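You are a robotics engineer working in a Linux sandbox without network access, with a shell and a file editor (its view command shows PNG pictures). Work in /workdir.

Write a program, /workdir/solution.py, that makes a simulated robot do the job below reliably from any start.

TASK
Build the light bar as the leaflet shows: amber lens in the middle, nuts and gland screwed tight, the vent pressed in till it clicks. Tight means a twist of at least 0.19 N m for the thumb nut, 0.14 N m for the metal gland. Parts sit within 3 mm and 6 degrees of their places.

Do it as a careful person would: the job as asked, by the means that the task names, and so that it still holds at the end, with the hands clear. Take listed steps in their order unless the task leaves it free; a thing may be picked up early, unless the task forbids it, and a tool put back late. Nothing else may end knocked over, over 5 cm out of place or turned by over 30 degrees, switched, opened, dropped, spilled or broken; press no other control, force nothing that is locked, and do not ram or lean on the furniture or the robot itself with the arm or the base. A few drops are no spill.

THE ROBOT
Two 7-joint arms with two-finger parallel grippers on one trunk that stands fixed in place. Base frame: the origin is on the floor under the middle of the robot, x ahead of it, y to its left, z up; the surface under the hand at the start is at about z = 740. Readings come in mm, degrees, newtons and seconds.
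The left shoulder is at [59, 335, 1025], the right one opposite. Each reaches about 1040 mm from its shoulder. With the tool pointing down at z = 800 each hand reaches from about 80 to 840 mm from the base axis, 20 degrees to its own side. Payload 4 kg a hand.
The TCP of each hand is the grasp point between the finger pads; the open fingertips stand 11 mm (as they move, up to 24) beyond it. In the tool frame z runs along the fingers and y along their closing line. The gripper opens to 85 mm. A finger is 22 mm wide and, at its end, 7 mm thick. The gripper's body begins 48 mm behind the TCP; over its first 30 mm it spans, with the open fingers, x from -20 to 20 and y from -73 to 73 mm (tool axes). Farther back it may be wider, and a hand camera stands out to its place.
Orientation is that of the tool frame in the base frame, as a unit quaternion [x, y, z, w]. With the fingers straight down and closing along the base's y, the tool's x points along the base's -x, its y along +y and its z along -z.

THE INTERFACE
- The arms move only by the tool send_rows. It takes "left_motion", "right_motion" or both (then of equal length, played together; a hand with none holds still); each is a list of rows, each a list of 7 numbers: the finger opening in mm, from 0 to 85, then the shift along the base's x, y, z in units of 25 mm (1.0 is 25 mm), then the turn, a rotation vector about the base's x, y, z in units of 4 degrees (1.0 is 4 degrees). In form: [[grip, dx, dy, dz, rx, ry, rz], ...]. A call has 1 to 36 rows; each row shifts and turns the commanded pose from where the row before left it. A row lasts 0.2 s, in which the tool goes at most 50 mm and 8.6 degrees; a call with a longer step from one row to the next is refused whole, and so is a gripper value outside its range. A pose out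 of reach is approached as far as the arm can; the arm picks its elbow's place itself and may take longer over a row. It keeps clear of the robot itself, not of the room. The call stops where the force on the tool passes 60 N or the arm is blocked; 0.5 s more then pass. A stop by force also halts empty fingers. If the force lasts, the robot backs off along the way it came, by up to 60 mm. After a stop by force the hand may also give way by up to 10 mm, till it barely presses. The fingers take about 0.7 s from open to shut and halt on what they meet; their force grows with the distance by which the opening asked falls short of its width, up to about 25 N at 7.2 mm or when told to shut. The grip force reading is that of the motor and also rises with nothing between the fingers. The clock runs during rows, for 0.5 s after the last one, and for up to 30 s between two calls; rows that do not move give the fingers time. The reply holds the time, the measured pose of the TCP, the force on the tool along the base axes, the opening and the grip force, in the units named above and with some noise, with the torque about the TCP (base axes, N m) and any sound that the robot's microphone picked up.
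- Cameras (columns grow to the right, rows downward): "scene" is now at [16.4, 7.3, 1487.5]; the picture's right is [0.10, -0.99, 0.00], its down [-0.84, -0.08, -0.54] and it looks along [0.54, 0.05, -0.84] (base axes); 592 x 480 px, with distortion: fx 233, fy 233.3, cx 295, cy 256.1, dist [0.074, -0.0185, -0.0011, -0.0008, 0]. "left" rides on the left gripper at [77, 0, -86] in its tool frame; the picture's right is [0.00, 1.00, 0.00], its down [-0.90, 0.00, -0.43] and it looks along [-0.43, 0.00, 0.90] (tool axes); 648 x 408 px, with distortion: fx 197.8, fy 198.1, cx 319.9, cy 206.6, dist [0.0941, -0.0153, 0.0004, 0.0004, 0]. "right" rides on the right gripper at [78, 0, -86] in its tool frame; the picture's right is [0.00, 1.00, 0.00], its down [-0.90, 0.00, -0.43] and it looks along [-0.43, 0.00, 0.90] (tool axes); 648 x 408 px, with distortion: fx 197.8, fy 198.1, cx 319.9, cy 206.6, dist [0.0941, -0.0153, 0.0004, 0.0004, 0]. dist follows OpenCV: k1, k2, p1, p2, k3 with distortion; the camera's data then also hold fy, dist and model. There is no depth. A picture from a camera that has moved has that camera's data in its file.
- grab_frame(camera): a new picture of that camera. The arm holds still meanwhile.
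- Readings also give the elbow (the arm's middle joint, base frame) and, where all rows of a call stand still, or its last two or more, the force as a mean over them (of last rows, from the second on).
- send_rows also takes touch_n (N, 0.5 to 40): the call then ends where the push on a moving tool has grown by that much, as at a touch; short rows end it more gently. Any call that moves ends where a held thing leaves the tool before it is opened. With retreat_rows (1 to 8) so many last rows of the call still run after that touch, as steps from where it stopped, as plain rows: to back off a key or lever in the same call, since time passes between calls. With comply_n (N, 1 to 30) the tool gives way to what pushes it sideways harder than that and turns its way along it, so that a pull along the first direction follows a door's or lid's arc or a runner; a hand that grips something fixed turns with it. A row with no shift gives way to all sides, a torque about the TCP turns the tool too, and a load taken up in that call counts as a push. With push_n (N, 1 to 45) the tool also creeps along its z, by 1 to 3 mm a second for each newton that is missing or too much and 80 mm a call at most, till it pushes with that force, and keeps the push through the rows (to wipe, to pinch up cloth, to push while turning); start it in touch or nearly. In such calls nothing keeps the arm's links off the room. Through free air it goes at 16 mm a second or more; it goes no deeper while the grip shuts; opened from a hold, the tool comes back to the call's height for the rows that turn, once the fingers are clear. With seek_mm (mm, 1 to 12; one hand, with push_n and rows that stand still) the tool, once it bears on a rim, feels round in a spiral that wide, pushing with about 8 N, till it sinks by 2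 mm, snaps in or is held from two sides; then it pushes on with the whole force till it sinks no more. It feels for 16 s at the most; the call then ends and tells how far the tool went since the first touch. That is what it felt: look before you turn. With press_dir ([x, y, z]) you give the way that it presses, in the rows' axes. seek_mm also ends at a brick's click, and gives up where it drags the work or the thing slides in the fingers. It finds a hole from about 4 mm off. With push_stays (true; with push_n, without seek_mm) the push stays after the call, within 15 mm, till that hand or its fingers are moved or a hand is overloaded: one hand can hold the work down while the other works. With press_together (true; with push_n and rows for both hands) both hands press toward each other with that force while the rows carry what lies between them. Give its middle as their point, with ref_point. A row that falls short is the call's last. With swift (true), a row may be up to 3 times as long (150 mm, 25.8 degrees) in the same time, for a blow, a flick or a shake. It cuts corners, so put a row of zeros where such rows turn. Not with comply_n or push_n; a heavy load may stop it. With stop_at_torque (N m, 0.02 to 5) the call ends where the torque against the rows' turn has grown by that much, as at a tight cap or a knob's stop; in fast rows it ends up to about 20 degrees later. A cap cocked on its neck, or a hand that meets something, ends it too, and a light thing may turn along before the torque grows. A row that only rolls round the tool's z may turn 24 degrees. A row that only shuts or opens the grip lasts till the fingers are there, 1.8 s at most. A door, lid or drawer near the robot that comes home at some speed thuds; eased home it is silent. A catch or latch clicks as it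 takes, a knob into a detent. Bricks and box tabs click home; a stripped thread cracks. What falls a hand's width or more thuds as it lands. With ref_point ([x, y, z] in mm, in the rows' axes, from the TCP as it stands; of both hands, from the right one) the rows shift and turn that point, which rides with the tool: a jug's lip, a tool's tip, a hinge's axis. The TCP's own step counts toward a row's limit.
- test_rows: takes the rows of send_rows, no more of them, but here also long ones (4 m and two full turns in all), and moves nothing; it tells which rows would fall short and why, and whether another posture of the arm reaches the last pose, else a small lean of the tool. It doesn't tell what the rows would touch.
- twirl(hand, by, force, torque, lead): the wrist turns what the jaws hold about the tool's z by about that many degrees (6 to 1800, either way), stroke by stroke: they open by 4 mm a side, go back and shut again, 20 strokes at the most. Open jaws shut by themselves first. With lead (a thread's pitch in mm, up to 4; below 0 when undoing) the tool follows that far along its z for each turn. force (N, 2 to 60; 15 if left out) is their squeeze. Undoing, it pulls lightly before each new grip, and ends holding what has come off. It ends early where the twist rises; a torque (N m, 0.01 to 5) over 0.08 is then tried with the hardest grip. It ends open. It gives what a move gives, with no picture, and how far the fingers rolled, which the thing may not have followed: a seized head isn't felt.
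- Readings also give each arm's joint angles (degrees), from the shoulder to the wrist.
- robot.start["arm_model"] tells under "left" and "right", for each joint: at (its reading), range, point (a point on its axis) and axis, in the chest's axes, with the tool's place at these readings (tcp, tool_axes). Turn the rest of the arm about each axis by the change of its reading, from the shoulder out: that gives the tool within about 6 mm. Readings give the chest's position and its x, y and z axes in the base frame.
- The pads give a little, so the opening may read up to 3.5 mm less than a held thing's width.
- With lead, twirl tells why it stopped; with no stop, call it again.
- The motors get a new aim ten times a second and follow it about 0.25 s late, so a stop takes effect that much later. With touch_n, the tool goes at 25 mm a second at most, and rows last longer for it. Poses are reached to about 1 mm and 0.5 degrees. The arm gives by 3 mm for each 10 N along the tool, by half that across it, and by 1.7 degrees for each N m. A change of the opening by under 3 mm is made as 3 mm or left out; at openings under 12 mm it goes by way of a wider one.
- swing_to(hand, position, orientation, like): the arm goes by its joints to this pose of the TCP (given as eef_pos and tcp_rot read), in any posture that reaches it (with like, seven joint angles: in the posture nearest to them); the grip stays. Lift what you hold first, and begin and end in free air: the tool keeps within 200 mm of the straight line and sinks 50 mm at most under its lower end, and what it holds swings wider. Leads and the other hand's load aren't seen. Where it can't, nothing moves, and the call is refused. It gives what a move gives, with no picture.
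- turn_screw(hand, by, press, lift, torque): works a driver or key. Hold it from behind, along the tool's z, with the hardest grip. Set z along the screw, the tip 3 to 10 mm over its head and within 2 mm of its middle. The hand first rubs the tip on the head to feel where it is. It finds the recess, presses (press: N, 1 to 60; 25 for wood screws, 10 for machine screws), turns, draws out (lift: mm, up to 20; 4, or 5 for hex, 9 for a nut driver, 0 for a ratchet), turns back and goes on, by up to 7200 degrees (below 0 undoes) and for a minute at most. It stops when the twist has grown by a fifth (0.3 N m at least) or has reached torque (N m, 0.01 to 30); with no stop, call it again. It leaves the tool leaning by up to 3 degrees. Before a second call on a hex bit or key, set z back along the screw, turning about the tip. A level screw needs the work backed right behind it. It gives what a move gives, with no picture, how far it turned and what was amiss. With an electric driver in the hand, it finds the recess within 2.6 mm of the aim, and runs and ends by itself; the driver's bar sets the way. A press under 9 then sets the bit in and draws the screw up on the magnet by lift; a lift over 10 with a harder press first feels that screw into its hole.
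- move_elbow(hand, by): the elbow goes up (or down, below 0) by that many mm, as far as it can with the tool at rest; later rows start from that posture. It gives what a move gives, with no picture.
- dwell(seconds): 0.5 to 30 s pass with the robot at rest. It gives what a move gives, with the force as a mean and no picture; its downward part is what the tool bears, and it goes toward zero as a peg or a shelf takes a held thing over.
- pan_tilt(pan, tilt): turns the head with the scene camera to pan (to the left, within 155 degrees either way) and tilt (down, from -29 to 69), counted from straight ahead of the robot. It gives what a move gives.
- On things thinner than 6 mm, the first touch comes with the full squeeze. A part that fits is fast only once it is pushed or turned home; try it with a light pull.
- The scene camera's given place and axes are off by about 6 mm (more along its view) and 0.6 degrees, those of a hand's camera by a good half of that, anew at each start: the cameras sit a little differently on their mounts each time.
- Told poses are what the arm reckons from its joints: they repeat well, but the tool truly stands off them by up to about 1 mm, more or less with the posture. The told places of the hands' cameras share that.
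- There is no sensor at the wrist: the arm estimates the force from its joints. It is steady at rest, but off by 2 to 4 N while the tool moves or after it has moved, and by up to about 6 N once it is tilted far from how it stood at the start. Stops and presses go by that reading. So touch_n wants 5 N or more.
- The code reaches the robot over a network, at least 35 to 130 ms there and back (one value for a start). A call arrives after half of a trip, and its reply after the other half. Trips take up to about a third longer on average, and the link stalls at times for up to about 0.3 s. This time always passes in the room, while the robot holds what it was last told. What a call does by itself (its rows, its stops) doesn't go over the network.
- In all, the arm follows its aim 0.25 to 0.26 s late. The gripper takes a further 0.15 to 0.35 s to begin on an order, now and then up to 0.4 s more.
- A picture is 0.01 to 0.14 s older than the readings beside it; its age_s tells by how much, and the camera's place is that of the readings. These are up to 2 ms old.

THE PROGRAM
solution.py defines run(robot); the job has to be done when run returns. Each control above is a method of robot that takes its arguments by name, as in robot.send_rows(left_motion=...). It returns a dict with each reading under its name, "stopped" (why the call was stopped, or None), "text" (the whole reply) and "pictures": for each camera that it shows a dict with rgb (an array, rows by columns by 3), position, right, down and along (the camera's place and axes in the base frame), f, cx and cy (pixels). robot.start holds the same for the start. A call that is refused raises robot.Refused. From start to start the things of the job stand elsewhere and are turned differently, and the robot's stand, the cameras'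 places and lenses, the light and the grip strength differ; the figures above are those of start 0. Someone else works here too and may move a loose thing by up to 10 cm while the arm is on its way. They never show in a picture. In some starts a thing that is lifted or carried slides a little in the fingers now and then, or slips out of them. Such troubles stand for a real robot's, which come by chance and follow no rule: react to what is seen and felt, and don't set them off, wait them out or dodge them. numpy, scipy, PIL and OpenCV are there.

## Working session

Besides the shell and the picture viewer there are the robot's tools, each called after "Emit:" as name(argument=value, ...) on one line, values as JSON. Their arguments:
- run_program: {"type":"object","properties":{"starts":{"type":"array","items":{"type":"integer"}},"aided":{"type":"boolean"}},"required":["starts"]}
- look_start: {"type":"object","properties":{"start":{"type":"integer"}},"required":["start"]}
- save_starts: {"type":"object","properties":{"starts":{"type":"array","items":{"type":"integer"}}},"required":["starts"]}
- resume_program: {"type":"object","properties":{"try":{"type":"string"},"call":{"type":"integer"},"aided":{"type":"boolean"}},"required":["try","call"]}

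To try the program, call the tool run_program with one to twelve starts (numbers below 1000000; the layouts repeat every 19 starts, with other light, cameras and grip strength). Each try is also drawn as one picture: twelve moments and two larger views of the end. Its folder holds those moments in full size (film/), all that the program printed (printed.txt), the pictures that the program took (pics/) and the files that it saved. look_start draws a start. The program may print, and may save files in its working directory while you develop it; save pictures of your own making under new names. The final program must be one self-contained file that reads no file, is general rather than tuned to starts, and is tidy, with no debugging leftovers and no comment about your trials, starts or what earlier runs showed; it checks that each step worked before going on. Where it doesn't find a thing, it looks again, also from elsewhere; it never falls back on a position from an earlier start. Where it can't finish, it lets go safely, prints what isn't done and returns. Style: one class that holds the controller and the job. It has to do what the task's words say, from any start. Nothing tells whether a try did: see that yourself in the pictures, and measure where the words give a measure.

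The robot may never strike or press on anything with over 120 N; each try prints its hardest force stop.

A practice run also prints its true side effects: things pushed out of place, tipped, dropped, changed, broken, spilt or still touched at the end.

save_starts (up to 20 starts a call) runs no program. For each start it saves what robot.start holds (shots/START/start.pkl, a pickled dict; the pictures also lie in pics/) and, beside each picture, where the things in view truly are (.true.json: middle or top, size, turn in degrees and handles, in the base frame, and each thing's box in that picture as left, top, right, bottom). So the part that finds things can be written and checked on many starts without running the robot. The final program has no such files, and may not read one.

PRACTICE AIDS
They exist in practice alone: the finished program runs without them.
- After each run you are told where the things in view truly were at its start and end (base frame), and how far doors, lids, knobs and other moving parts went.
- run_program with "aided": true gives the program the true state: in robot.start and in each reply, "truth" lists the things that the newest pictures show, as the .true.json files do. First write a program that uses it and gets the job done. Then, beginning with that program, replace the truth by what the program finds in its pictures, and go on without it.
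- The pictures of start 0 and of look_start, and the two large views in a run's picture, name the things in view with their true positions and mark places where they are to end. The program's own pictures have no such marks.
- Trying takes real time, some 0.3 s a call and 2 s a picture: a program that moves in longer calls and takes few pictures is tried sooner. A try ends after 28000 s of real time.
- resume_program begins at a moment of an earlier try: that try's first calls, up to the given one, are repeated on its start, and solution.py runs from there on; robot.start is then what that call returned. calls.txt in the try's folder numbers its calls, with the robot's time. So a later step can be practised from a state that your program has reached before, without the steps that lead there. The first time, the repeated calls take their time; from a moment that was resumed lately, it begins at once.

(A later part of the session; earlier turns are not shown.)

```bash
cd /workdir && sed -n 275,452p dev/c_job.py
```

```text
    def peer(self, hand, spot, height, yaw, leans=(15, 25, 35, 45, 0), maps=None):
        """A picture from straight above a spot, which also renews the map of the table; None if out of reach."""
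        if flipped(hand) and not hand.load:
            self.park(hand)
        for rise, turn, lean in itertools.product((0, 30), (0, 60, -60, 110, -110), [None] if hand.load else leans):
            rot = rz(yaw + turn - heading(hand.load.rot.T)) @ hand.load.rot.T if hand.load else tool(yaw + turn, lean)
            pos = spot * FLAT + UP * (hand.table + height + rise) - rot @ CAMERA_AT
            clear = not maps or clash(hand, maps, pos, rot, 85) < 8
            if clear and strain(hand, pos, rot) < np.inf and self.can_go(hand, *self.route(hand, pos, rot)):
                break
        else:
            return None
        path = self.route(hand, pos, rot)
        if not hand.load:
            if hand.opening < 85 and hand.pos[2] < hand.table + 100:
                self.go(hand, *path[:-2])
                path = path[-2:]
            hand.opening = 85.
        self.go(hand, *path, hold=2)
        view = self.look(hand)
        image, valid = sample(view, GROUND + UP * (hand.table + 4))
        valid &= np.linalg.norm((GROUND - view.pos)[..., :2], axis=2) < 1.1 * height
        table = ndimage.median_filter(classes(image, 2.)['table'], 3)
        self.ground[valid] = np.where(table, 1, -1)[valid]
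        return view

    def heights(self, thing=None):
        """Maps of how high things stand on the table, a close one and one with a margin, without the given thing."""
        taken = cv2.morphologyEx(np.uint8(self.ground < 1), cv2.MORPH_CLOSE, disc(5))
        wide = cv2.dilate(cv2.morphologyEx(taken, cv2.MORPH_OPEN, disc(27)), disc(11)) & taken
        base = self.long['base']
        heights = np.where((wide > 0) & (GROUND[..., 0] > base.pos[0] + 130), 300, 28 * taken).astype(np.float32)
        for name, other in self.long.items():
            depth = beyond(other, GROUND)
            heights[depth < 40] = np.minimum(heights[depth < 40], TOPS[name])
            heights[depth < 0] = TOPS[name]
        heights[beyond(Item(kind='hood', pos=base.pos + base.rot[:, 0] * COVER, yaw=base.yaw), GROUND) < 0] = 66
        if thing:
            heights[beyond(thing, GROUND) < dict(driver=13, gasket=25, hood=25).get(thing.kind, 6)] = 0
        return heights, cv2.dilate(heights, disc(7))

    def nearest_hand(self, spot):
        return min(self.hands, key=lambda hand: gap(spot, hand.shoulder))

    def sight(self, hand, view, part, middle, half):
        """The loose parts of a kind that a picture shows, upright or fallen over."""
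        level = middle * FLAT + UP * (hand.table + RACK * (part == 'gasket'))
        kinds = [kind for kind in KINDS if part_of(kind) == part and KINDS[kind].looks]
        finds = [find for kind in kinds for find in scan(view, kind, level, half)]
        return [find for find in finds if all(beyond(thing, find.pos) > 0 for name, thing in self.long.items()
                                              if name in ('base', 'hood') and name != part)]

    def survey(self):
        x, y, yaw = next(self.outlooks)
        spot = np.array([x, y, 0.])
        hand = self.nearest_hand(spot)
        view = self.peer(hand, spot, 330, yaw, (25, 10, 40))
        for part in {'base', *(step.kind for step in self.todo)} if view else ():
            for find in self.sight(hand, view, part, spot, 420 if part in TOPS else 300):
                find.kind, find.alone = part, find.alone * (.7 if find.kind in FALLEN else 1)
                twins = [lead for lead in self.leads if lead.kind == part and gap(lead.pos, find.pos) < 25]
                self.leads = [lead for lead in self.leads if not any(lead is twin for twin in twins)]
                self.leads.append(max(twins + [find], key=lambda lead: lead.alone))
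                if part == 'hood' and find.alone > .75:
                    self.long.setdefault(part, find)

    def remember(self, spot, part=None):
        """Notes the first place to look for a part, by default the one that is next."""
        self.leads.append(Item(kind=part or self.todo[0].kind, pos=spot, yaw=0., alone=2.))

    def inspect(self, hand, lead):
        """Measures a thing from close above, and follows it if it has been moved; None if it isn't there."""
        part, long = part_of(lead.kind), lead.kind in TOPS
        for _ in range(3):
            if long:
                view = self.peer(hand, lead.pos, 230, 0)
            else:
                yaw = bearing(lead.pos - hand.shoulder) + (0, 50, -50)[self.retries % 3]
                view = self.peer(hand, lead.pos, 150 if part == 'gland' else 175, yaw, maps=self.heights(lead))
            finds = self.sight(hand, view, part, lead.pos, 260 if long else 130) if view else []
            things = (measured(view, [find for find in finds if find.kind == part])
                      or measured(view, [find for find in finds if find.kind != part]))
            print('   inspect', hand.name, lead.kind, lead.pos.round(), [f.kind for f in finds], [(t.kind, *t.pos.round(1), round(t.yaw, 1), round(t.share, 2)) for t in things])  #dbg
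            if not things:
                return None
            lead = min(things, key=lambda thing: gap(thing.pos, lead.pos) / 50 - thing.share)
            if gap(lead.pos, view.pos) < 20:
                if long:
                    self.long[part] = lead
                return lead
        return None

    def find(self, part):
        """Follows up where a part was seen, and looks over the table from place after place, till it is measured."""
        tried = []
        for count in range(len(OUTLOOKS) + 1):
            least = .78 if count < 3 else .45 if count < 7 else 0
            while fair := [i for i, lead in enumerate(self.leads) if lead.kind == part and lead.alone > least
                           and all(gap(lead.pos, spot) > 15 for spot in tried)]:
                lead = self.leads.pop(max(fair, key=lambda i: self.leads[i].alone))
                if thing := self.inspect(self.nearest_hand(lead.pos), lead):
                    return thing
                tried.append(lead.pos)
            self.survey()
        raise Setback(f'no {part} in sight')

    def overlook(self, hand, step, height=235):
        """A picture of the base from above a place on it."""
        base = self.long['base']
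        view = self.peer(hand, base.pos + base.rot[:, 0] * step.at[0] * .7, height, 0, (0, 15, 30))
        if not view:
            raise Setback('the base is out of reach')
        return view

    def locate(self, hand, step):
        """Measures the base afresh; returns where a place on it is, and the picture."""
        base, edges, view = self.long['base'], KINDS['base'].edges, self.overlook(hand, step)
        cover = next((kind for kind in ('hood', 'gasket') if kind in self.done), None)
        if cover:
            plate, outline, free = edges[0], KINDS[cover].edges[0], edges[0].points[:, 0] > 115
            edges = [Item(**{**vars(plate), 'points': plate.points[free], 'normals': plate.normals[free]}), *edges[1:],
                     Item(**{**vars(outline), 'points': outline.points + (COVER, 0, PLATE + 4 * (cover == 'hood'))})]
        found = fit(view, edges, base.pos * FLAT + UP * hand.table, base.rot, (6, 6, .3, 0, 0, 3), (6, 3, 1.5))
        print('   base', hand.name, found.pos.round(1), round(found.yaw, 2), round(found.share, 2), found.hits)  #dbg
        if found.share < .5:
            self.remember(base.pos, 'base')
            self.find('base')
            raise Setback('the base is not where it was')
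        self.long['base'] = Item(kind='base', **vars(found))
        return found.pos + found.rot @ step.at, view

    def shows(self, hand, step, height):
        """Whether the outline of a part is seen in its place."""
        base, spec, view = self.long['base'], KINDS[step.kind], self.overlook(hand, step, height)
        slack = (2, 2, 0, 0, 0, 3 * bool(spec.period))
        found = fit(view, spec.edges[:1], base.pos + base.rot @ step.at, base.rot, slack, (2, 1.5))
        print('   confirm', (found.pos - base.pos - base.rot @ step.at)[:2].round(1), round(found.share, 2))  #dbg
        return found.share > (.3 if step.kind in ('cup', 'nut') else .6)

    def calibrate(self, hand):
        """Finds how the camera sits on its mount, and the table's height, from views all round the gasket."""
        gasket = self.long.get('gasket') or self.find('gasket')
        hand.mount, fits = np.zeros(6), []
        for turn, height, lean in ((110, 260, 0), (110, 190, 20), (55, 190, -12), (0, 190, 0), (0, 270, 25),
                                   (-55, 190, -12), (-110, 190, 20), (-110, 260, 0)):
            view = self.peer(hand, gasket.pos, height, bearing(gasket.pos - hand.shoulder) + turn, [lean])
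            if view and not flipped(hand):
                start, slack = fits[-1] if fits else gasket, (20, 20, 10, 1, 1, 10)
                fits.append(fit(view, KINDS['gasket'].edges, start.pos, rz(start.yaw), slack, (14, 7, 3, 1.5)))

        def errors(x):
            return np.concatenate([misfit(edge, x[6:9], rz(x[9]), remount(edge.view, x)) + x[10]
                                   for each in fits for edge in each.found] + [x[:6] / [10, 10, 10, 1, 1, 1]])

        good = len(fits) > 3 and min(each.share for each in fits) > .7
        if good:
            answer = least_squares(errors, np.r_[np.zeros(6), fits[0].pos, fits[0].yaw, 0], loss='cauchy', f_scale=.5)
            print('   calibrate', hand.name, answer.x.round(2), np.percentile(abs(answer.fun), [50, 90]).round(2))  #dbg
            good = np.percentile(abs(answer.fun), 90) < 1.4
        if not good:
            self.long.pop('gasket', None)
            raise Setback(f'the views of the {hand.name} camera do not agree')
        hand.mount, hand.table = answer.x[:6], answer.x[8] - RACK
        self.long['gasket'] = Item(kind='gasket', pos=answer.x[6:9], yaw=answer.x[9])
        self.remember(answer.x[6:9], 'gasket')

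    # Planning

    def seating(self, hand, load, step):
        """The easier of the two yaws that a held part can be seated at, with the strain of it."""
        base = self.long['base']
        return min((strain(hand, *setting(load, base.pos + base.rot @ step.at, yaw)), yaw)
                   for yaw in base.yaw + step.yaw + np.array([0, 180]))

    def seated(self, hand, step):
        """A part as it sits in its place, and the easier of the two grasps that put it there."""
        base = self.long['base']
        thing = Item(kind=step.kind, pos=base.pos + base.rot @ step.at, yaw=base.yaw)
```

```bash
cd /workdir && cat dev/b_see.py
```

```text
# Recognising the parts

TAN = np.array([170., 157., 131.])
RED, BLUE, WARM, LIGHT = np.array([[1., -1, 0], [0, 0, 1], [1, 0, -1], [.6, .6, .6]])
STUDS = [(a * 124.85, b * 28.) for a in (1, -1) for b in (1, -1)]
GLAND_HOLE, VENT_HOLE = (146.7, 20.1), (146.7, -21.9)


def tones(image):
    """Brightness, blueness and greenness against the table's colour."""
    r, g, b = np.moveaxis(np.log((image + 5) / (TAN + 5)), -1, 0)
    return (r + g + b) / 3, b - r, g - (r + b) / 2


def balance(view, level):
    """Takes the camera's cast and exposure out of a picture by the table, the warmest wide area in it."""
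    image, valid, _ = rectify(view, (620, 0, level), (220, 620), 6)
    pixels = image[valid]
    if len(pixels) < 100:
        return
    _, blue, green = tones(pixels)
    plain = np.abs(green - np.percentile(green, 50, method='nearest')) < .12
    cast = np.percentile(blue[plain], 20, method='nearest')
    for _ in range(4):
        table = plain & (np.abs(blue - cast) < .08)
        cast = np.percentile(blue[table], 50, method='nearest')
    view.rgb = (view.rgb * TAN / np.median(pixels[table], 0)).astype(np.float32)


def classes(image, res):
    """Masks of the colours that tell the parts apart; res is the size of a pixel."""
    light, blue, green = tones(image)
    grey, warm = (blue > .12) & (blue < .5), (blue < -.3) & (green > .03)
    white, dark, lemon = grey & (light > .12), grey & (light < -.5), green > .3 - blue / 12
    span = cv2.morphologyEx(light, cv2.MORPH_GRADIENT, np.ones((2 * int(2.5 / res) + 1,) * 2))
    return dict(table=(np.abs(blue) < .11) & (light + 2 * blue < .33) & (light > -.6), busy=span > .25,
                grey=grey, white=white, pale=grey & (light > -.03), dim=grey & (light < -.25), metal=grey & ~dark,
                warm=warm, yellow=warm & lemon & (blue < -.6), amber=warm & ~lemon & (blue < -.9),
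                blue=blue > .55, red=(blue < -.3) & (green < -.1))


# size: length, width and height of the face that is looked for. period: its symmetry in degrees, 0 if round.
# looks: (colour, least share, most share) in a band so many mm inside the outline.
# edges: the model to fit. share: how much of it has to be found.
KINDS = dict(
    base=Item(size=(345.6, 85.2, 23.5), period=360, share=.55,
              looks={(4, 50): [('metal', .75, 1)], (-24, -8): [('metal', 0, .4)]},
              edges=[frame(345.6, 85.2, 23.5, WARM, 3, 5, 1), ring(7.85, 23.5, LIGHT, GLAND_HOLE),
                     ring(5.55, 23.5, LIGHT, VENT_HOLE)]),
    gasket=Item(size=(281.7, 84., 4.), period=180, share=.6,
                looks={(2, 15): [('red', .6, 1)]},
                edges=[frame(281.7, 84., 4, -RED, 8, 4, 1), frame(193.2, 49.4, 4, RED, 3, 4, -1),
                       *(ring(3.05, 4, RED, at) for at in STUDS)]),
    hood=Item(size=(281.7, 84., 5.), period=180, share=.6,
              looks={(1, 8): [('dim', .6, 1)], (22, 50): [('dim', 0, .5)]},
              edges=[frame(281.7, 84., 5, LIGHT, 8, 4, 1), *(ring(3.1, 5, LIGHT, at) for at in STUDS)]),
    driver=Item(size=(35.6, 26.6, 22.), period=180, share=.7,
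                looks={(5, 20): [('white', .45, 1)], (-3, 5): [('blue', .15, 1)]},
                edges=[frame(31.3, 20.3, 22.4, (-1, 0, 0), 2, 1.5), frame(35.6, 26.6, 22, WARM, 3, 2, 1)]),
    module=Item(size=(38.1, 38.1, 9.2), period=180, share=.7,
                looks={(2, 20): [('white', .45, .88), ('warm', .025, .25)]},
                edges=[frame(38.1, 38.1, 9.2, -BLUE, 4, 2, 1), ring(9.9, 9.2, BLUE), ring(1.9, 9.2, BLUE, (14, 14)),
                       ring(1.9, 9.2, BLUE, (-14, -14))]),
    cup=Item(size=(38., 38., 24.8), period=0, share=.42,
             looks={(2, 20): [('grey', .72, 1), ('busy', .55, 1), ('white', 0, .48), ('warm', 0, .04),
                              ('blue', 0, .02)]},
             edges=[ring(17., 24.8, LIGHT), ring(7.4, 1.5, LIGHT), ring(19., 24., WARM)]),
    flood=Item(size=(38., 38., 14.3), period=0, share=.7,
               looks={(3, 20): [('pale', .85, 1), ('busy', 0, .2)], (-12, -4): [('white', 0, .3)]},
               edges=[ring(19., 14.3, -BLUE, wall=1)]),
    amber=Item(size=(38., 38., 14.3), period=0, share=.7,
               looks={(2, 20): [('amber', .22, 1), ('warm', .4, 1), ('grey', 0, .15)]},
               edges=[ring(19., 14.3, -WARM, wall=1)]),
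    nut=Item(size=(24., 24., 18.8), period=0, share=.62,
             looks={(2, 12): [('dim', .85, 1)], (5, 12): [('busy', 0, .3)], (-12, -4): [('dim', 0, .35)]},
             edges=[ring(12.3, 17.8, LIGHT, wall=1)]),
    vent=Item(size=(18., 18., 20.), period=0, share=.8,
              looks={(2, 9): [('yellow', .6, 1)]},
              edges=[ring(9., 20., -WARM, wall=1)]),
    gland=Item(size=(28., 28., 18.), period=0, share=.7,
               looks={(3, 14): [('metal', .15, 1), ('dim', 0, .35), ('warm', 0, .1)], (6, 14): [('busy', .6, 1)],
                      (-14, -7): [('grey', 0, .12)]},
               edges=[ring(4.35, 32., LIGHT)]))
# Parts that have fallen over. tilt: how far. then: the pose that they are turned into next.
# bodies: (shade, rings as radius and distance from the middle of the head) to draw them by, the hindmost first.
FALLEN = {
    'tipped cup': Item(size=(44., 38., 18.5), period=360, share=.6, tilt=59, then='cup',
                       looks={(9, 22): [('grey', .6, 1), ('busy', .6, 1), ('dim', 0, .36), ('warm', 0, .06),
                                        ('blue', 0, .04)],
                              (3, 9): [('grey', .26, .75)], (-12, -4): [('grey', 0, .25)]},
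                       bodies=[(60, [(7, -21.4), (7, -6)]), (150, [(13, -8), (16.3, 5.4)]), (255, [(16.3, 5.4)])]),
    'lying nut': Item(size=(28., 24., 12.), period=360, share=.77, tilt=90, then='nut',
                      looks={(5, 14): [('grey', .65, 1), ('dim', .45, 1)], (-12, -5): [('grey', 0, .3)]},
                      bodies=[(60, [(6, -13.2), (6, -5.6)]), (255, [(12, -5.6), (12, 5.6)])]),
    'upturned nut': Item(size=(24., 24., 12.), period=0, share=.88, tilt=180, then='lying nut',
                         looks={(1, 4): [('dim', .55, 1)], (5, 12): [('grey', .7, 1), ('busy', .5, 1)],
                                (-12, -5): [('grey', 0, .3)]},
                         bodies=[(255, [(12, -5.6), (12, 5.6)]), (100, [(6.5, -13.2)]), (255, [(3, -13.2)])]),
    'lying vent': Item(size=(28., 18., 9.), period=360, share=.68, tilt=90, then='vent',
                       looks={(7, 14): [('yellow', .6, 1)]},
                       bodies=[(60, [(4.5, -13.7), (4.5, -6.2)]), (255, [(9, -6.2), (9, 6.2)])]),
    'lying gland': Item(size=(32., 28., 18.), period=360, share=.85, tilt=90, then='gland', looks={})}
KINDS.update(FALLEN)
# How high the middle of a part's head is above the table.
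HEADS = {'cup': 19.4, 'tipped cup': 18.5, 'nut': 13.2, 'lying nut': 12., 'upturned nut': 5.6,
         'vent': 13.7, 'lying vent': 9., 'gland': 16., 'lying gland': 12.}
# A gland on its side, x toward its dome: (weight, x from, x to, |y| from, |y| to) for brightness and for blueness.
LYING = ([(-1.3, -5.5, -3, 7, 12), (.65, -9.5, -6.5, 7, 12), (.65, -2, 2, 7, 12), (.5, 10, 14, 0, 7),
          (-.5, -15, -11, 0, 12)],
         [(4, -10, 12, 0, 6.5), (-2, -10, 12, 8, 12), (-1, 18, 21, 0, 7), (-1, -21, -18, 0, 7)])
# The top of a held nut, and the tip and the root of a stud from where the nut's foot comes to rest on it.
NUT_TOP = [ring(12.3, 18.6, LIGHT, wall=1)]
STUD = [ring(3., -.5, -LIGHT, wall=1), ring(3., -5.2, -LIGHT, wall=-1)]


def part_of(kind):
    return kind.split()[-1]


def outside(kind, x, y):
    """How far points of a thing's own frame lie outside its outline."""
    length, width, _ = KINDS[kind].size
    return np.maximum(abs(x) - length / 2, abs(y) - width / 2) if length > 100 else np.hypot(x, y) - length / 2


def beyond(thing, points):
    """How far points lie outside the outline of a thing."""
    local = (points - thing.pos) @ rz(thing.yaw)
    length, width, _ = KINDS[thing.kind].size
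    if KINDS[thing.kind].period:
        return np.maximum(abs(local[..., 0]) - length / 2, abs(local[..., 1]) - width / 2)
    return np.hypot(local[..., 0], local[..., 1]) - length / 2


def scan(view, kind, middle, half):
    """The places round middle, on its level, whose colours match a kind of thing; alone tells how free each stands."""
    spec = KINDS[kind]
    long = spec.size[0] > 100
    res = 4. if long else 2. if half > 150 else 1.25
    image, valid, points = rectify(view, middle + UP * spec.size[2], (half, half), res)
    masks = classes(image, res)
    reach = int((np.hypot(*spec.size[:2]) / 2 + 25) / res)
    x, y = np.mgrid[-reach:reach + 1, -reach:reach + 1] * res
    best, yaws, alone = np.zeros((3, *valid.shape))
    for yaw in np.arange(0, 180, 3) if long else [0.]:
        c, s = np.cos(np.radians(yaw)), np.sin(np.radians(yaw))
        depth, score = -outside(kind, c * x + s * y, c * y - s * x), np.ones(valid.shape)
        for (start, end), colours in {**spec.looks, (-13, -5): [('table', .2, 1)]}.items():
            band = np.float32((depth >= start) & (depth <= end))
            seen, *hits = (cv2.filter2D(np.float32(mask), -1, band / band.sum(), borderType=cv2.BORDER_CONSTANT)
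                           for mask in [valid] + [valid & masks[colour[0]] for colour in colours])
            score *= seen > (.6 if long or start < 0 else .9)
            for hit, (_, least, most) in zip(hits, colours):
                share = hit / np.maximum(seen, .01)
                score *= (share > least - .001) * (share < most + .001) * (1 + share * (least > 0))
        better = score > best
        best[better], yaws[better], alone[better] = score[better], yaw, share[better]
    finds = []
    while best.max() > 0:
        peak = np.unravel_index(best.argmax(), best.shape)
        near = np.linalg.norm(points - points[peak], axis=2) < spec.size[0] * .8
        spot = points[near & (best > best[peak] * .98)].mean(0)
        finds.append(Item(kind=kind, pos=spot - UP * spec.size[2], yaw=yaws[peak], alone=alone[peak]))
        best[near] = 0
    return finds


def measure_lying(view, middle):
    """The pose of a gland that lies on its side."""
    image, _, points = rectify(view, middle + UP * 18, (30, 30), .6)
    channels = [np.float32(np.clip(tone, -.6, .4)) for tone in tones(image)[:2]]
    x, y = np.mgrid[-36:37, -36:37] * .6
    poses = []
    for yaw in np.arange(0, 360, 4.):
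        c, s = np.cos(np.radians(yaw)), np.sin(np.radians(yaw))
        along, across, score = c * x + s * y, abs(c * y - s * x), 0
        for channel, boxes in zip(channels, LYING):
            for weight, start, end, inner, outer in boxes:
                box = np.float32((along >= start) & (along <= end) & (across >= inner) & (across <= outer))
                score = score + weight * cv2.filter2D(channel, -1, box / box.sum())
        peak = np.unravel_index(score.argmax(), score.shape)
        poses.append(Item(kind='lying gland', pos=points[peak] - UP * 18, yaw=yaw, share=score[peak]))
    return max(poses, key=lambda pose: pose.share)


def grain(image, least):
    """Which way the colours change in a picture, as complex numbers that don't tell up from down."""
    down, right = np.gradient(ndimage.gaussian_filter(np.log(image + 25), (1, 1, 0)), axis=(0, 1))
    change = np.sum((down + 1j * right) ** 2, 2)
    return change / (abs(change) + least)


def measure_fallen(view, thing):
    """The pose of a part that has fallen over, from how a drawing of it matches the picture's edges and colours."""
    spec, head = KINDS[thing.kind], thing.pos + UP * HEADS[thing.kind]
    image, _, points = rectify(view, head, (45, 45), .6)
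    masks, seen, poses = classes(image, .6), grain(image, .006), []
    body = np.float32(masks['yellow'] if part_of(thing.kind) == 'vent' else ~masks['table'])
    for yaw in np.arange(0, spec.period or 1, 5.):
        drawing, rot = np.zeros((101, 101), np.uint8), rz(yaw) @ spin([0, spec.tilt, 0])
        for shade, rings in spec.bodies:
            rays = head - view.pos + np.vstack([ring(*each, None).points for each in rings]) @ rot.T
            flat = view.pos - head + rays * (head[2] - view.pos[2]) / rays[:, 2:]
            outline = cv2.convexHull(np.int32((flat[:, 1::-1] / .6 + 50) * 16))
            cv2.fillConvexPoly(drawing, outline, shade, cv2.LINE_AA, 4)
        lines, inner = grain(np.float32(drawing)[..., None], .03), np.uint8(drawing > 30)
        outer = cv2.dilate(inner, disc(13)) - inner
        score = (sum(cv2.filter2D(half(seen), -1, half(lines)) for half in (np.real, np.imag)) / abs(lines).sum()
                 + cv2.filter2D(body, -1, inner / inner.sum() - outer / outer.sum()) / 2)
        score *= np.linalg.norm(points - head, axis=2) < 18
        peak = np.unravel_index(score.argmax(), score.shape)
        poses.append(Item(kind=thing.kind, pos=points[peak] - head + thing.pos, yaw=yaw, share=score[peak]))
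    return max(poses, key=lambda pose: pose.share)


def measure(view, thing):
    """The pose of an upright thing that was seen roughly; share tells how much of its edges is there."""
    spec = KINDS[thing.kind]
    if spec.size[0] > 100:
        yaws, reaches = thing.yaw + np.arange(0, spec.period, 180), (9, 4, 2, 1.5)
    else:
        yaws, reaches = thing.yaw + np.arange(0, 180 if spec.period == 180 else 1, 22.5), (4, 2.5, 1.5)
    slack = (6, 6, 8 if thing.kind == 'gasket' else 0, 0, 0, 15 * bool(spec.period))
    best = max((fit(view, spec.edges, thing.pos, rz(yaw), slack, reaches) for yaw in yaws), key=lambda each: each.share)
    return Item(kind=thing.kind, **vars(best))


def measure_gland(view, thing):
    """The pose of the gland, which stands if its dark bore shows from above, and else lies."""
    standing = measure(view, Item(kind='gland', pos=thing.pos, yaw=0.))
    bore = sample(view, standing.pos + np.array([[(x, y, 32) for x in (-1.5, 0, 1.5)] for y in (-1.5, 0, 1.5)]))[0]
    if standing.share > .7 and tones(bore)[0].max() < -.5:
        gland = standing
    else:
        gland = measure_lying(view, measure_lying(view, thing.pos).pos)
    x, y = np.mgrid[-32:33, -32:33]
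    image, valid = sample(view, gland.pos + np.stack([x, y, 14 + 0 * x], -1) @ rz(gland.yaw).T)
    radius = np.hypot(np.maximum(abs(x) - 4, 0), y)
    alone = (classes(image, 1.)['table'] & valid)[(radius > 19) & (radius < 27)].mean() > .55
    light, blue, _ = np.percentile(tones(image[radius < 10]), 75, axis=1)
    gland.share *= alone and light > -.35 and blue < .26
    return gland


def measured(view, finds):
    """The poses of those finds that are what they seemed to be."""
    ways = {**dict.fromkeys(FALLEN, measure_fallen), 'gland': measure_gland}
    things = [ways.get(find.kind, measure)(view, find) for find in finds]
    return [thing for thing in things if thing.share > KINDS[thing.kind].share]


def offset(view, edges, pos):
    """How far round edges next to the fingers lie from where they are expected; zero if they don't show."""
    found = fit(Item(**{**vars(view), 'hidden': view.fingers}), edges, pos, np.eye(3), (2, 2, 0, 0, 0, 0))
    return (found.pos - pos) * (found.share > .55)


def contours(view, load, face, drop):
    """The grain over the face of a held thing."""
    points = view.tool_pos + (load.at + face @ load.rot.T) @ view.tool_rot.T - UP * drop
    image, valid = sample(Item(**{**vars(view), 'hidden': view.fingers}), points)
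    return grain(image, .003) * ndimage.binary_erosion(valid, iterations=2)


def slippage(view, load):
    """How far a held thing has slid down since the picture that was taken when it was gripped."""
    length, width, top = KINDS[load.kind].size
    x, y = np.mgrid[-length / 2 - 3:length / 2 + 3:.8, -width / 2 - 3:width / 2 + 3:.8]
    face = np.stack([x, y, top + 0 * x], -1)
    inside = beyond(Item(kind=load.kind, pos=np.zeros(3), yaw=0.), face) < 2
    gripped = contours(load.view, load, face, 0).conj() * inside
    drop = max(np.arange(0, 16, .5), key=lambda drop: np.sum(gripped * contours(view, load, face, drop)).real
               * (1.15 if abs(drop - load.drop) < 1.6 else 1))
    return drop if drop > 1.2 else 0.
```

```bash
cd /workdir && cat dev/a_geo.py; cat dev/z_range.py; cat dev/z_dbg.py; cat build.sh
```

```text
"""Builds the light bar: driver, LED modules, cups, lenses, gasket, hood, thumb nuts, gland and vent, in that order.

Everything is found with the hand cameras, which are first calibrated on the gasket. Each part is measured from close
above, taken, lowered onto its place by touch and checked there. Lengths are in mm and angles in degrees.
"""
import contextlib
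import itertools
from types import SimpleNamespace as Item

import cv2
import numpy as np
from scipy import ndimage
from scipy.optimize import least_squares
from scipy.spatial.transform import Rotation

UP = np.array([0., 0., 1.])
FLAT = np.array([1., 1., 0.])
CAMERA_AT = np.array([77., 0., -86.])
WRIST_AT = np.array([0., 0., -309.5])
UPPER_ARM, FOREARM = 421., 315.
SHOULDERS = {'left': np.array([59., 335., 1025.]), 'right': np.array([59., -335., 1025.])}
# The joint angles of either arm when it is parked at the side with its elbow up.
POSTURE = [-33., 13., 0., 100., 0., 66., 33.]


# Geometry

def spin(vector):
    return Rotation.from_rotvec(np.radians(vector)).as_matrix()


def rz(degrees):
    return spin(UP * degrees)


def angles(matrix):
    return np.degrees(Rotation.from_matrix(matrix).as_rotvec())


def wrap(angle, period=360.):
    return (angle + period / 2) % period - period / 2


def bearing(vector):
    return np.degrees(np.arctan2(vector[1], vector[0]))


def gap(a, b):
    return np.hypot(a[0] - b[0], a[1] - b[1])


def tool(yaw, lean=0., tilt=0.):
    """Fingers down, camera on the side that yaw points to. lean swings the fingers toward that side, tilt across it."""
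    return rz(yaw) @ np.diag([1., -1., -1.]) @ spin([0, lean, 0]) @ spin([tilt, 0, 0])


def heading(rot):
    return bearing(np.cross(UP, rot[:, 1]))


def tip_reach(opening):
    """How far the fingertips stand beyond the TCP."""
    return np.sqrt(57.15 ** 2 - (opening / 2 - 5) ** 2) - 32.3


# Cameras and edge models

def camera_axes(picture):
    u, _, vt = np.linalg.svd(np.array([picture['right'], picture['down'], picture['along']]))
    return u @ vt


def project(view, points):
    local = (np.asarray(points, float) - view.pos) @ view.rot.T
    depth = np.maximum(local[..., 2], 1e-3)
    x, y = local[..., 0] / depth, local[..., 1] / depth
    r2 = x * x + y * y
    k1, k2, p1, p2, k3 = view.dist
    gain = 1 + r2 * (k1 + r2 * (k2 + r2 * k3))
    pixels = np.stack([view.f * (x * gain + 2 * p1 * x * y + p2 * (r2 + 2 * x * x)) + view.cx,
                       view.fy * (y * gain + p1 * (r2 + 2 * y * y) + 2 * p2 * x * y) + view.cy], -1)
    pixels[(depth < 1) | (r2 > 3.6)] = -1e4
    return pixels


def remount(view, error):
    """The view as seen from a camera that is shifted and turned on its mount."""
    return Item(**{**vars(view), 'pos': view.pos + view.rot.T @ error[:3], 'rot': spin(error[3:6]).T @ view.rot})


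def blot(view, corners):
    """The pixels that a convex body covers."""
    mask = np.zeros(view.rgb.shape[:2], np.uint8)
    pixels = project(view, np.linspace(corners[:, None], corners[None], 13).reshape(-1, 3))
    cv2.fillConvexPoly(mask, cv2.convexHull(pixels[pixels[:, 0] > -1e3].astype(np.int32)), 1)
    return cv2.dilate(mask, np.ones((5, 5), np.uint8)) > 0


def finger_mask(view, hand):
    """The pixels that the gripper covers."""
    half, tip = hand.width / 2, tip_reach(hand.width)
    links = [[(11, half, tip), (11, half + 8, tip), (11, half, tip - 38), (11, half + 8, tip - 38)],
             [(11, half + 12, tip - 33), (13, half + 31, tip - 46), (13, half + 31, tip - 56),
              (20, half + 2, tip - 42)],
             [(20, half + 2, tip - 42), (20, half + 13, tip - 42), (20, 7, -66), (20, 22, -66)],
             [(13, half + 31, tip - 46), (13, half + 15, tip - 46), (13, 40, -72), (13, 70, -72), (13, 76, -50)],
             [(22, 0, -52), (22, 24, -52), (30, 0, -68), (30, 30, -68)]]
    bodies = [np.array([(a * x, side * y, z) for x, y, z in link for a in (1, -1)])
              for link in links for side in (1, -1)]
    return np.any([blot(view, hand.pos + corners @ hand.rot.T) for corners in bodies], 0)


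def ring(radius, z, tint, at=(0, 0), wall=0):
    """A round edge. tint weighs the colours so that they rise outward; wall is 1 or -1 if one hangs out- or inside."""
    phase = np.linspace(0, 2 * np.pi, max(20, int(radius * 3)), endpoint=False)
    out = np.c_[np.cos(phase), np.sin(phase), 0 * phase]
    return Item(points=np.array([*at, z]) + radius * out, normals=out, tint=tint, wall=wall)


def frame(length, width, z, tint, corner=3., step=2., wall=0, at=(0, 0)):
    """A rectangular edge, like ring."""
    points, normals = [], []
    for axis, (half, side) in enumerate(((length / 2, width / 2), (width / 2, length / 2))):
        along = np.linspace(corner - side, side - corner, max(3, int(2 * (side - corner) / step)))
        for sign in (1, -1):
            out = np.eye(3)[axis] * sign
            points.append(np.array([*at, z]) + half * out + along[:, None] * np.eye(3)[1 - axis])
            normals.append(np.tile(out, (len(along), 1)))
    return Item(points=np.vstack(points), normals=np.vstack(normals), tint=tint, wall=wall)


def find_edges(view, edge, pos, rot, reach):
    """Looks across a model edge for the colour step that belongs to it."""
    points, normals = edge.points @ rot.T + pos, edge.normals @ rot.T
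    pixels = project(view, points)
    along = project(view, points + .1 * np.cross(rot[:, 2], normals)) - pixels
    across = along[:, ::-1] * [1, -1] / (np.linalg.norm(along, axis=1, keepdims=True) + 1e-12)
    across *= np.sign(np.sum((project(view, points + .1 * normals) - pixels) * across, 1))[:, None]
    steps = np.arange(-reach - 2, reach + 2.01, .25)
    where = (pixels[:, None] + across[:, None] * steps[None, :, None]).astype(np.float32)
    colours = cv2.remap(view.rgb, where[..., 0], where[..., 1], cv2.INTER_CUBIC, borderMode=cv2.BORDER_REPLICATE)
    slopes = ndimage.gaussian_filter1d(colours, 3., axis=1, order=1, mode='nearest') * 4
    slope = np.linalg.norm(slopes, axis=2) / 1.7 if edge.tint is None else slopes @ np.array(edge.tint, float)
    best = np.argmax(slope[:, 8:-8], 1) + 8
    before, peak, after = (slope[np.arange(len(best)), best + k] for k in (-1, 0, 1))
    shift = steps[best] + .125 * np.clip((before - after) / np.minimum(before - 2 * peak + after, -1e-9), -2, 2)
    size = np.array(view.rgb.shape[1::-1])
    spot = np.clip(pixels, 0, size - 1).astype(int)
    seen = np.all((pixels > 5) & (pixels < size - 6), 1) & ~view.hidden[spot[:, 1], spot[:, 0]]
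    seen &= np.sum((view.pos - points) * normals, 1) * edge.wall < 6
    good = seen & (peak > 3) & (peak >= np.maximum(before, after))
    return Item(view=view, points=edge.points[good], pixels=(pixels + across * shift[:, None])[good],
                across=across[good], tried=seen.sum())


def misfit(found, pos, rot, view=None):
    return np.sum((project(view or found.view, found.points @ rot.T + pos) - found.pixels) * found.across, 1)


def fit(view, model, pos, rot, slack, reaches=(4, 2, 1.5)):
    """Fits a model's edges to a view. slack: how far it may stand from pos and rot, along and about its own axes."""
    slack, pos, x = np.maximum(slack, .01), np.array(pos, float), np.zeros(6)

    def pose(x):
        return pos + rot @ x[:3], rot @ spin(x[3:])

    def errors(x):
        place = pose(x)
        return np.concatenate([misfit(edge, *place) for edge in found])

    def softened(x):
        error = errors(x) / scale
        return np.r_[scale * np.sign(error) * np.sqrt(np.log1p(error ** 2)), x / slack]

    for reach in reaches:
        found, scale = [find_edges(view, edge, *pose(x), reach) for edge in model], max(.5, reach / 4)
        x = least_squares(softened, x, x_scale=np.minimum(slack, 1), max_nfev=25, xtol=1e-4, ftol=1e-4).x
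    hits = np.sum(np.abs(errors(x)) < .8)
    pos, rot = pose(x)
    return Item(pos=pos, rot=rot, yaw=bearing(rot[:, 0]), found=found, hits=hits,
                share=hits / max(1, sum(edge.tried for edge in found)))


def disc(size):
    return cv2.getStructuringElement(cv2.MORPH_ELLIPSE, (size, size))


def sample(view, points):
    """The colours that a view shows at a grid of points, and where it shows any."""
    where = project(view, points).astype(np.float32)
    return (cv2.remap(view.rgb, where[..., 0], where[..., 1], cv2.INTER_LINEAR),
            cv2.remap((~view.hidden).astype(np.uint8), where[..., 0], where[..., 1], cv2.INTER_NEAREST) > 0)


def rectify(view, middle, half, res):
    """The picture as it lies on the level plane through middle; rows run along x and columns along y."""
    x, y = (np.arange(-int(h / res), int(h / res) + 1) * res for h in half)
    points = np.asarray(middle) + np.stack(np.broadcast_arrays(x[:, None], y[None], 0.), -1)
    return *sample(view, points), points


def run(robot):
    import builtins
    real = robot
    class Shim:
        def __getattr__(self, name): return getattr(real, name)
    robot = Shim(); start = dict(real.start)
    start['pictures'] = {n: real.grab_frame(camera=n)['pictures'][n] for n in ('left', 'right')}
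    robot.start = start
    job = LightBar(robot); job.keep = lambda *a: None
    hand = job.hands[0]; job.hands[1].parked = True
    hand.mount = np.array([-1.97, 4.25, -2.7, 0, .01, .08]); hand.table = 740.05; hand.opening = 14.
    rot = tool(heading(hand.rot)); at = np.array([0, 0, 32.4 + 2.3])
    foot = np.array([650.4, 177.9, 778.3]); home = foot.copy(); rng = np.random.default_rng(SEED)
    def hover():
        job.go(hand, (foot + UP * 22 - rot @ at, rot), hold=2)
        v = job.look(hand)
        return foot + offset(v, STUD, foot), rot.T @ offset(v, NUT_TOP, hand.pos + hand.rot @ at)
    foot, dn = hover()
    for k in range(COUNT):
        r = RADII[k % len(RADII)]; a = rng.uniform(0, 6.283); o = r * np.array([np.cos(a), np.sin(a), 0])
        if o @ (foot - home) > 0: o = -o
        pos = foot + o - rot @ (at + dn); trace = []
        go = job.go
        def spy(*a, **k):
            go(*a, **k); trace.append(f'{hand.pos[2] - pos[2]:.1f}/{hand.force:.0f}')
        job.go = spy
        try: h = job.sink(hand, pos, rot, 6)
        except Setback as e: h = 99
        job.go = go
        err = rot.T @ (hand.pos - pos)
        t = [(t['centre'][2], t['tilt']) for t in real.grab_frame(camera='left')['truth'] if 'nut' in t['name'] and gap(t['centre'], foot) < 15]
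        job.go(hand, (hand.aim[0] + UP * 12, rot), step=5)
        old = foot; foot, dn = hover()
        left = rot.T @ (old + o - foot) + err
        builtins.print(f'{r} o {(rot.T @ o)[:2].round(1)} h {h:.1f} left {left[:2].round(1)} dn {dn[:2].round(1)} {t}', ' '.join(trace[-5:]), 'BAD' if np.hypot(*left[:2]) > 1.3 else '')
SEED, COUNT, RADII = 1, 48, (.5, 1, 1.5, 2)


import pickle, sys, traceback
np.set_printoptions(suppress=True, linewidth=200, precision=2, legacy='1.25')
LOG = []
import builtins, io
TEXT = io.StringIO()
def print(*a, **k): builtins.print(*a, **{**k, 'file': TEXT})
def keep(self, hand, view, rgb):
    f = sys._getframe(2); tag = f.f_code.co_name
    if tag == 'peer': tag = f.f_back.f_code.co_name
    if tag == 'overlook': tag = f.f_back.f_back.f_code.co_name
    if tag == 'take': tag += ':held' if hand.load else ':hover'
    print(f'   [{len(LOG)} {tag}]', end='')
    LOG.append(dict(tag=tag, kind=self.todo[0].kind if self.todo else '', step=self.todo[0].at if self.todo else None, cam=hand.name,
                    view={**vars(view), 'rgb': rgb, 'hidden': None, 'fingers': None},
                    hand={**vars(hand), 'load': hand.load and {k: v for k, v in vars(hand.load).items() if k != 'view'}}, clock=self.clock,
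                    base=(lambda b: b and (b.pos, b.yaw))(self.long.get('base')), truth=self.reply.get('truth')))
LightBar.keep = keep
def final(self):
    try:
        h = self.hands[1]; b = self.long['base']
        if not h.load and not self.todo:
            self.robot.pan_tilt(pan=150, tilt=-20); self.robot.grab_frame(camera='scene'); self.park(self.hands[0]); self.robot.grab_frame(camera='left')
            self.peer(h, b.pos + b.rot @ [156, 0, 0], 210, b.yaw, (45, 35, 25))
            print('FINAL', round(self.clock), [(t['name'][-6:], t['centre'], t['tilt']) for t in self.reply.get('truth') or [] if 'gland' in t['name'] or 'vent' in t['name']])
            self.robot.pan_tilt(pan=-25, tilt=57)
    except Exception as e: print(e)
LightBar.final = final
def run(robot):
    try:
        job = LightBar(robot)
        if ONLY: job.todo = [s for s in job.todo if s.kind in ONLY]
        job.run()
    except Exception: print(traceback.format_exc())
    finally:
        pickle.dump(LOG, open('log.pkl', 'wb')); open('dev.txt', 'w').write(TEXT.getvalue())
        builtins.print(TEXT.getvalue().count('Setback:'), 'setbacks;', TEXT.getvalue().strip().split('\n')[-1][-100:])
ONLY = ()
#!/bin/bash
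cd /workdir
if [ "$1" = final ]; then cat dev/a_geo.py dev/b_see.py dev/c_job.py | grep -v '#dbg' > solution.py
else cat dev/a_geo.py dev/b_see.py dev/c_job.py dev/z_dbg.py > solution.py; fi
python3 -c "import ast;ast.parse(open('solution.py').read())" && wc -l solution.py
```

```bash
cd /workdir && ls runs | tail -20; ls runs/045_start99 | head; cat runs/045_start99/printed.txt; ls runs/045_start99/pics | wc -l; cat tmp/pics.py; cat tmp/P.py; tail -5 runs/045_start99/calls.txt
```

```text
042_start83
042_start87
042_start91
044_start73
045_start100
045_start101
045_start102
045_start103
045_start104
045_start105
045_start106
045_start107
045_start111
045_start97
045_start98
045_start99
046_start100
047_start100
048_start100
049_start100
calls.txt
film
film.png
pics
printed.txt
solution.py
Setback: the gland is not where it was seen
Setback: no gland in sight
The light bar is built.
354
import sys,glob,cv2,numpy as np,json
d=sys.argv[1]; a,b=int(sys.argv[2]),int(sys.argv[3]); n=int(sys.argv[4]) if len(sys.argv)>4 else 3
fs=sorted((int(f.split('/')[-1].split('_')[0]),f) for f in glob.glob(f'/workdir/runs/{d}/pics/*.png'))
ims=[]
for i,f in fs:
    if a<=i<=b and 'scene' not in f:
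        im=cv2.imread(f); j=json.load(open(f[:-3]+'json'))
        cv2.putText(im,f"{f.split('/')[-1][:-4]} {j['position']}",(3,16),0,.55,(0,255,0),2); ims.append(im)
while len(ims)%n: ims.append(0*ims[0])
m=np.vstack([np.hstack(ims[j:j+n]) for j in range(0,len(ims),n)])
s=min(1,1700/m.shape[1]); cv2.imwrite('/workdir/tmp/a.png',cv2.resize(m,None,fx=s,fy=s,interpolation=cv2.INTER_AREA))
from R import *
import json
from PIL import Image
def pic(run,name,mount=np.zeros(6),width=85,table=740,load=None):
    p=f'/workdir/runs/{run}/pics/{name}'; j=json.load(open(p+'.json')); rgb=np.array(Image.open(p+'.png').convert('RGB'))
    axes=G.camera_axes(j)
    T=np.array([[0,1,0],[-.9,0,-.43],[-.43,0,.9]]); T/=np.linalg.norm(T,axis=1,keepdims=True)
    rot=axes.T@T; pos=np.array(j['position'])-rot@G.CAMERA_AT
    v=G.remount(G.Item(rgb=rgb.astype(np.float32),pos=np.array(j['position']),rot=axes,tool_pos=pos,tool_rot=rot,**{k:j[k] for k in('f','fy','cx','cy','dist')}),mount)
    v.hidden=v.fingers=G.finger_mask(v,G.Item(pos=pos,rot=rot,width=width))
    if load: v.hidden=v.hidden|G.blot(v,pos+(np.array([[x,y,z] for x in(-16,16) for y in(-16,16) for z in(32,0)]))@rot.T)
    G.balance(v,table); return v
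def calib(run,names,g):
    fits=[]
    for n in names:
        v=pic(run,n); s=fits[-1] if fits else g
        fits.append(G.fit(v,G.KINDS['gasket'].edges,s.pos,G.rz(s.yaw),(20,20,10,1,1,10),(14,7,3,1.5)))
    def errors(x):
        return np.concatenate([G.misfit(e,x[6:9],G.rz(x[9]),G.remount(e.view,x))+x[10] for f in fits for e in f.found]+[x[:6]/[10,10,10,1,1,1]])
    return G.least_squares(errors,np.r_[np.zeros(6),fits[0].pos,fits[0].yaw,0],loss='cauchy',f_scale=.5).x
def base_edges(cover='hood'):
    edges=G.KINDS['base'].edges
    plate,outline,free=edges[0],G.KINDS[cover].edges[0],edges[0].points[:,0]>115
    return [G.Item(**{**vars(plate),'points':plate.points[free],'normals':plate.normals[free]}),*edges[1:],G.Item(**{**vars(outline),'points':outline.points+(G.COVER,0,G.PLATE+4*(cover=='hood'))})]
def draw(v,f,edges,z=3):
    im=cv2.resize(np.clip(v.rgb[...,::-1]*1.2,0,255).astype(np.uint8),None,fx=z,fy=z,interpolation=cv2.INTER_CUBIC)
    for e in edges:
        for p in G.project(v,e.points@f.rot.T+f.pos): cv2.circle(im,tuple(np.int32((p+.5)*z)),1,(0,255,0),-1)
    for e in f.found:
        for p in e.pixels: cv2.circle(im,tuple(np.int32((p+.5)*z)),1,(0,0,255),-1)
    return im
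999 1928.3 s send_rows
1000 1929.5 s send_rows
1001 1930.6 s send_rows
1002 1931.5 s send_rows
1003 1935.0 s send_rows
```

```bash
cd /workdir && ls runs/045_start99/pics | grep png | tail -45 | tr '\n' ' '; grep -n "twirl" runs/045_start99/calls.txt | tr '\n' ' '
```

```text
739_right.png 744_right.png 764_left.png 767_left.png 772_left.png 776_left.png 778_left.png 793_left.png 808_left.png 823_right.png 829_right.png 834_right.png 854_right.png 857_right.png 861_left.png 864_left.png 868_right.png 871_right.png 874_right.png 878_left.png 881_left.png 884_left.png 887_left.png 891_right.png 896_left.png 900_right.png 903_right.png 907_left.png 910_left.png 913_left.png 918_right.png 921_right.png 924_right.png 928_left.png 932_right.png 937_left.png 941_right.png 944_right.png 950_right.png 955_right.png 974_right.png 977_right.png 981_right.png 985_right.png 987_right.png 548:548 809.8 s twirl 550:550 819.7 s twirl 552:552 835.7 s twirl 554:554 849.4 s twirl 606:606 1009.8 s twirl 608:608 1019.5 s twirl 610:610 1034.7 s twirl 612:612 1048.3 s twirl 663:663 1198.5 s twirl 665:665 1208.2 s twirl 667:667 1223.4 s twirl 669:669 1237.2 s twirl 751:751 1424.1 s twirl 753:753 1433.8 s twirl 755:755 1449.0 s twirl 757:757 1462.6 s twirl 950:950 1840.3 s twirl 952:952 1860.4 s twirl 954:954 1874.8 s twirl 
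```

```bash
cd /workdir && sed -n 755,960p runs/045_start99/calls.txt | grep -v "send_rows\|test_rows" | tr '\n' ';'; python3 tmp/pics.py 045_start99 764 868 3
```

```text
755 1449.0 s twirl;757 1462.6 s twirl;761 1470.8 s grab_frame;767 1481.3 s grab_frame;772 1488.5 s grab_frame;791 1514.1 s grab_frame;794 1520.7 s grab_frame;798 1530.9 s grab_frame;801 1534.1 s grab_frame;805 1541.3 s grab_frame;808 1547.8 s grab_frame;811 1552.1 s grab_frame;815 1563.0 s grab_frame;818 1569.8 s grab_frame;821 1573.2 s grab_frame;824 1577.2 s grab_frame;828 1585.0 s grab_frame;832 1593.1 s grab_frame;836 1602.0 s grab_frame;839 1607.0 s grab_frame;843 1616.2 s grab_frame;846 1625.3 s grab_frame;849 1630.4 s grab_frame;851 1638.7 s swing_to;854 1642.0 s grab_frame;857 1646.4 s grab_frame;860 1651.6 s grab_frame;864 1661.0 s grab_frame;868 1671.5 s grab_frame;872 1681.2 s grab_frame;876 1693.0 s grab_frame;879 1697.4 s grab_frame;885 1709.4 s grab_frame;890 1716.8 s grab_frame;909 1740.0 s grab_frame;912 1744.1 s grab_frame;916 1748.3 s grab_frame;920 1753.5 s grab_frame;922 1757.7 s grab_frame;936 1774.2 s grab_frame;946 1823.2 s grab_frame;950 1840.3 s twirl;952 1860.4 s twirl;954 1874.8 s twirl;958 1881.4 s grab_frame;
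```

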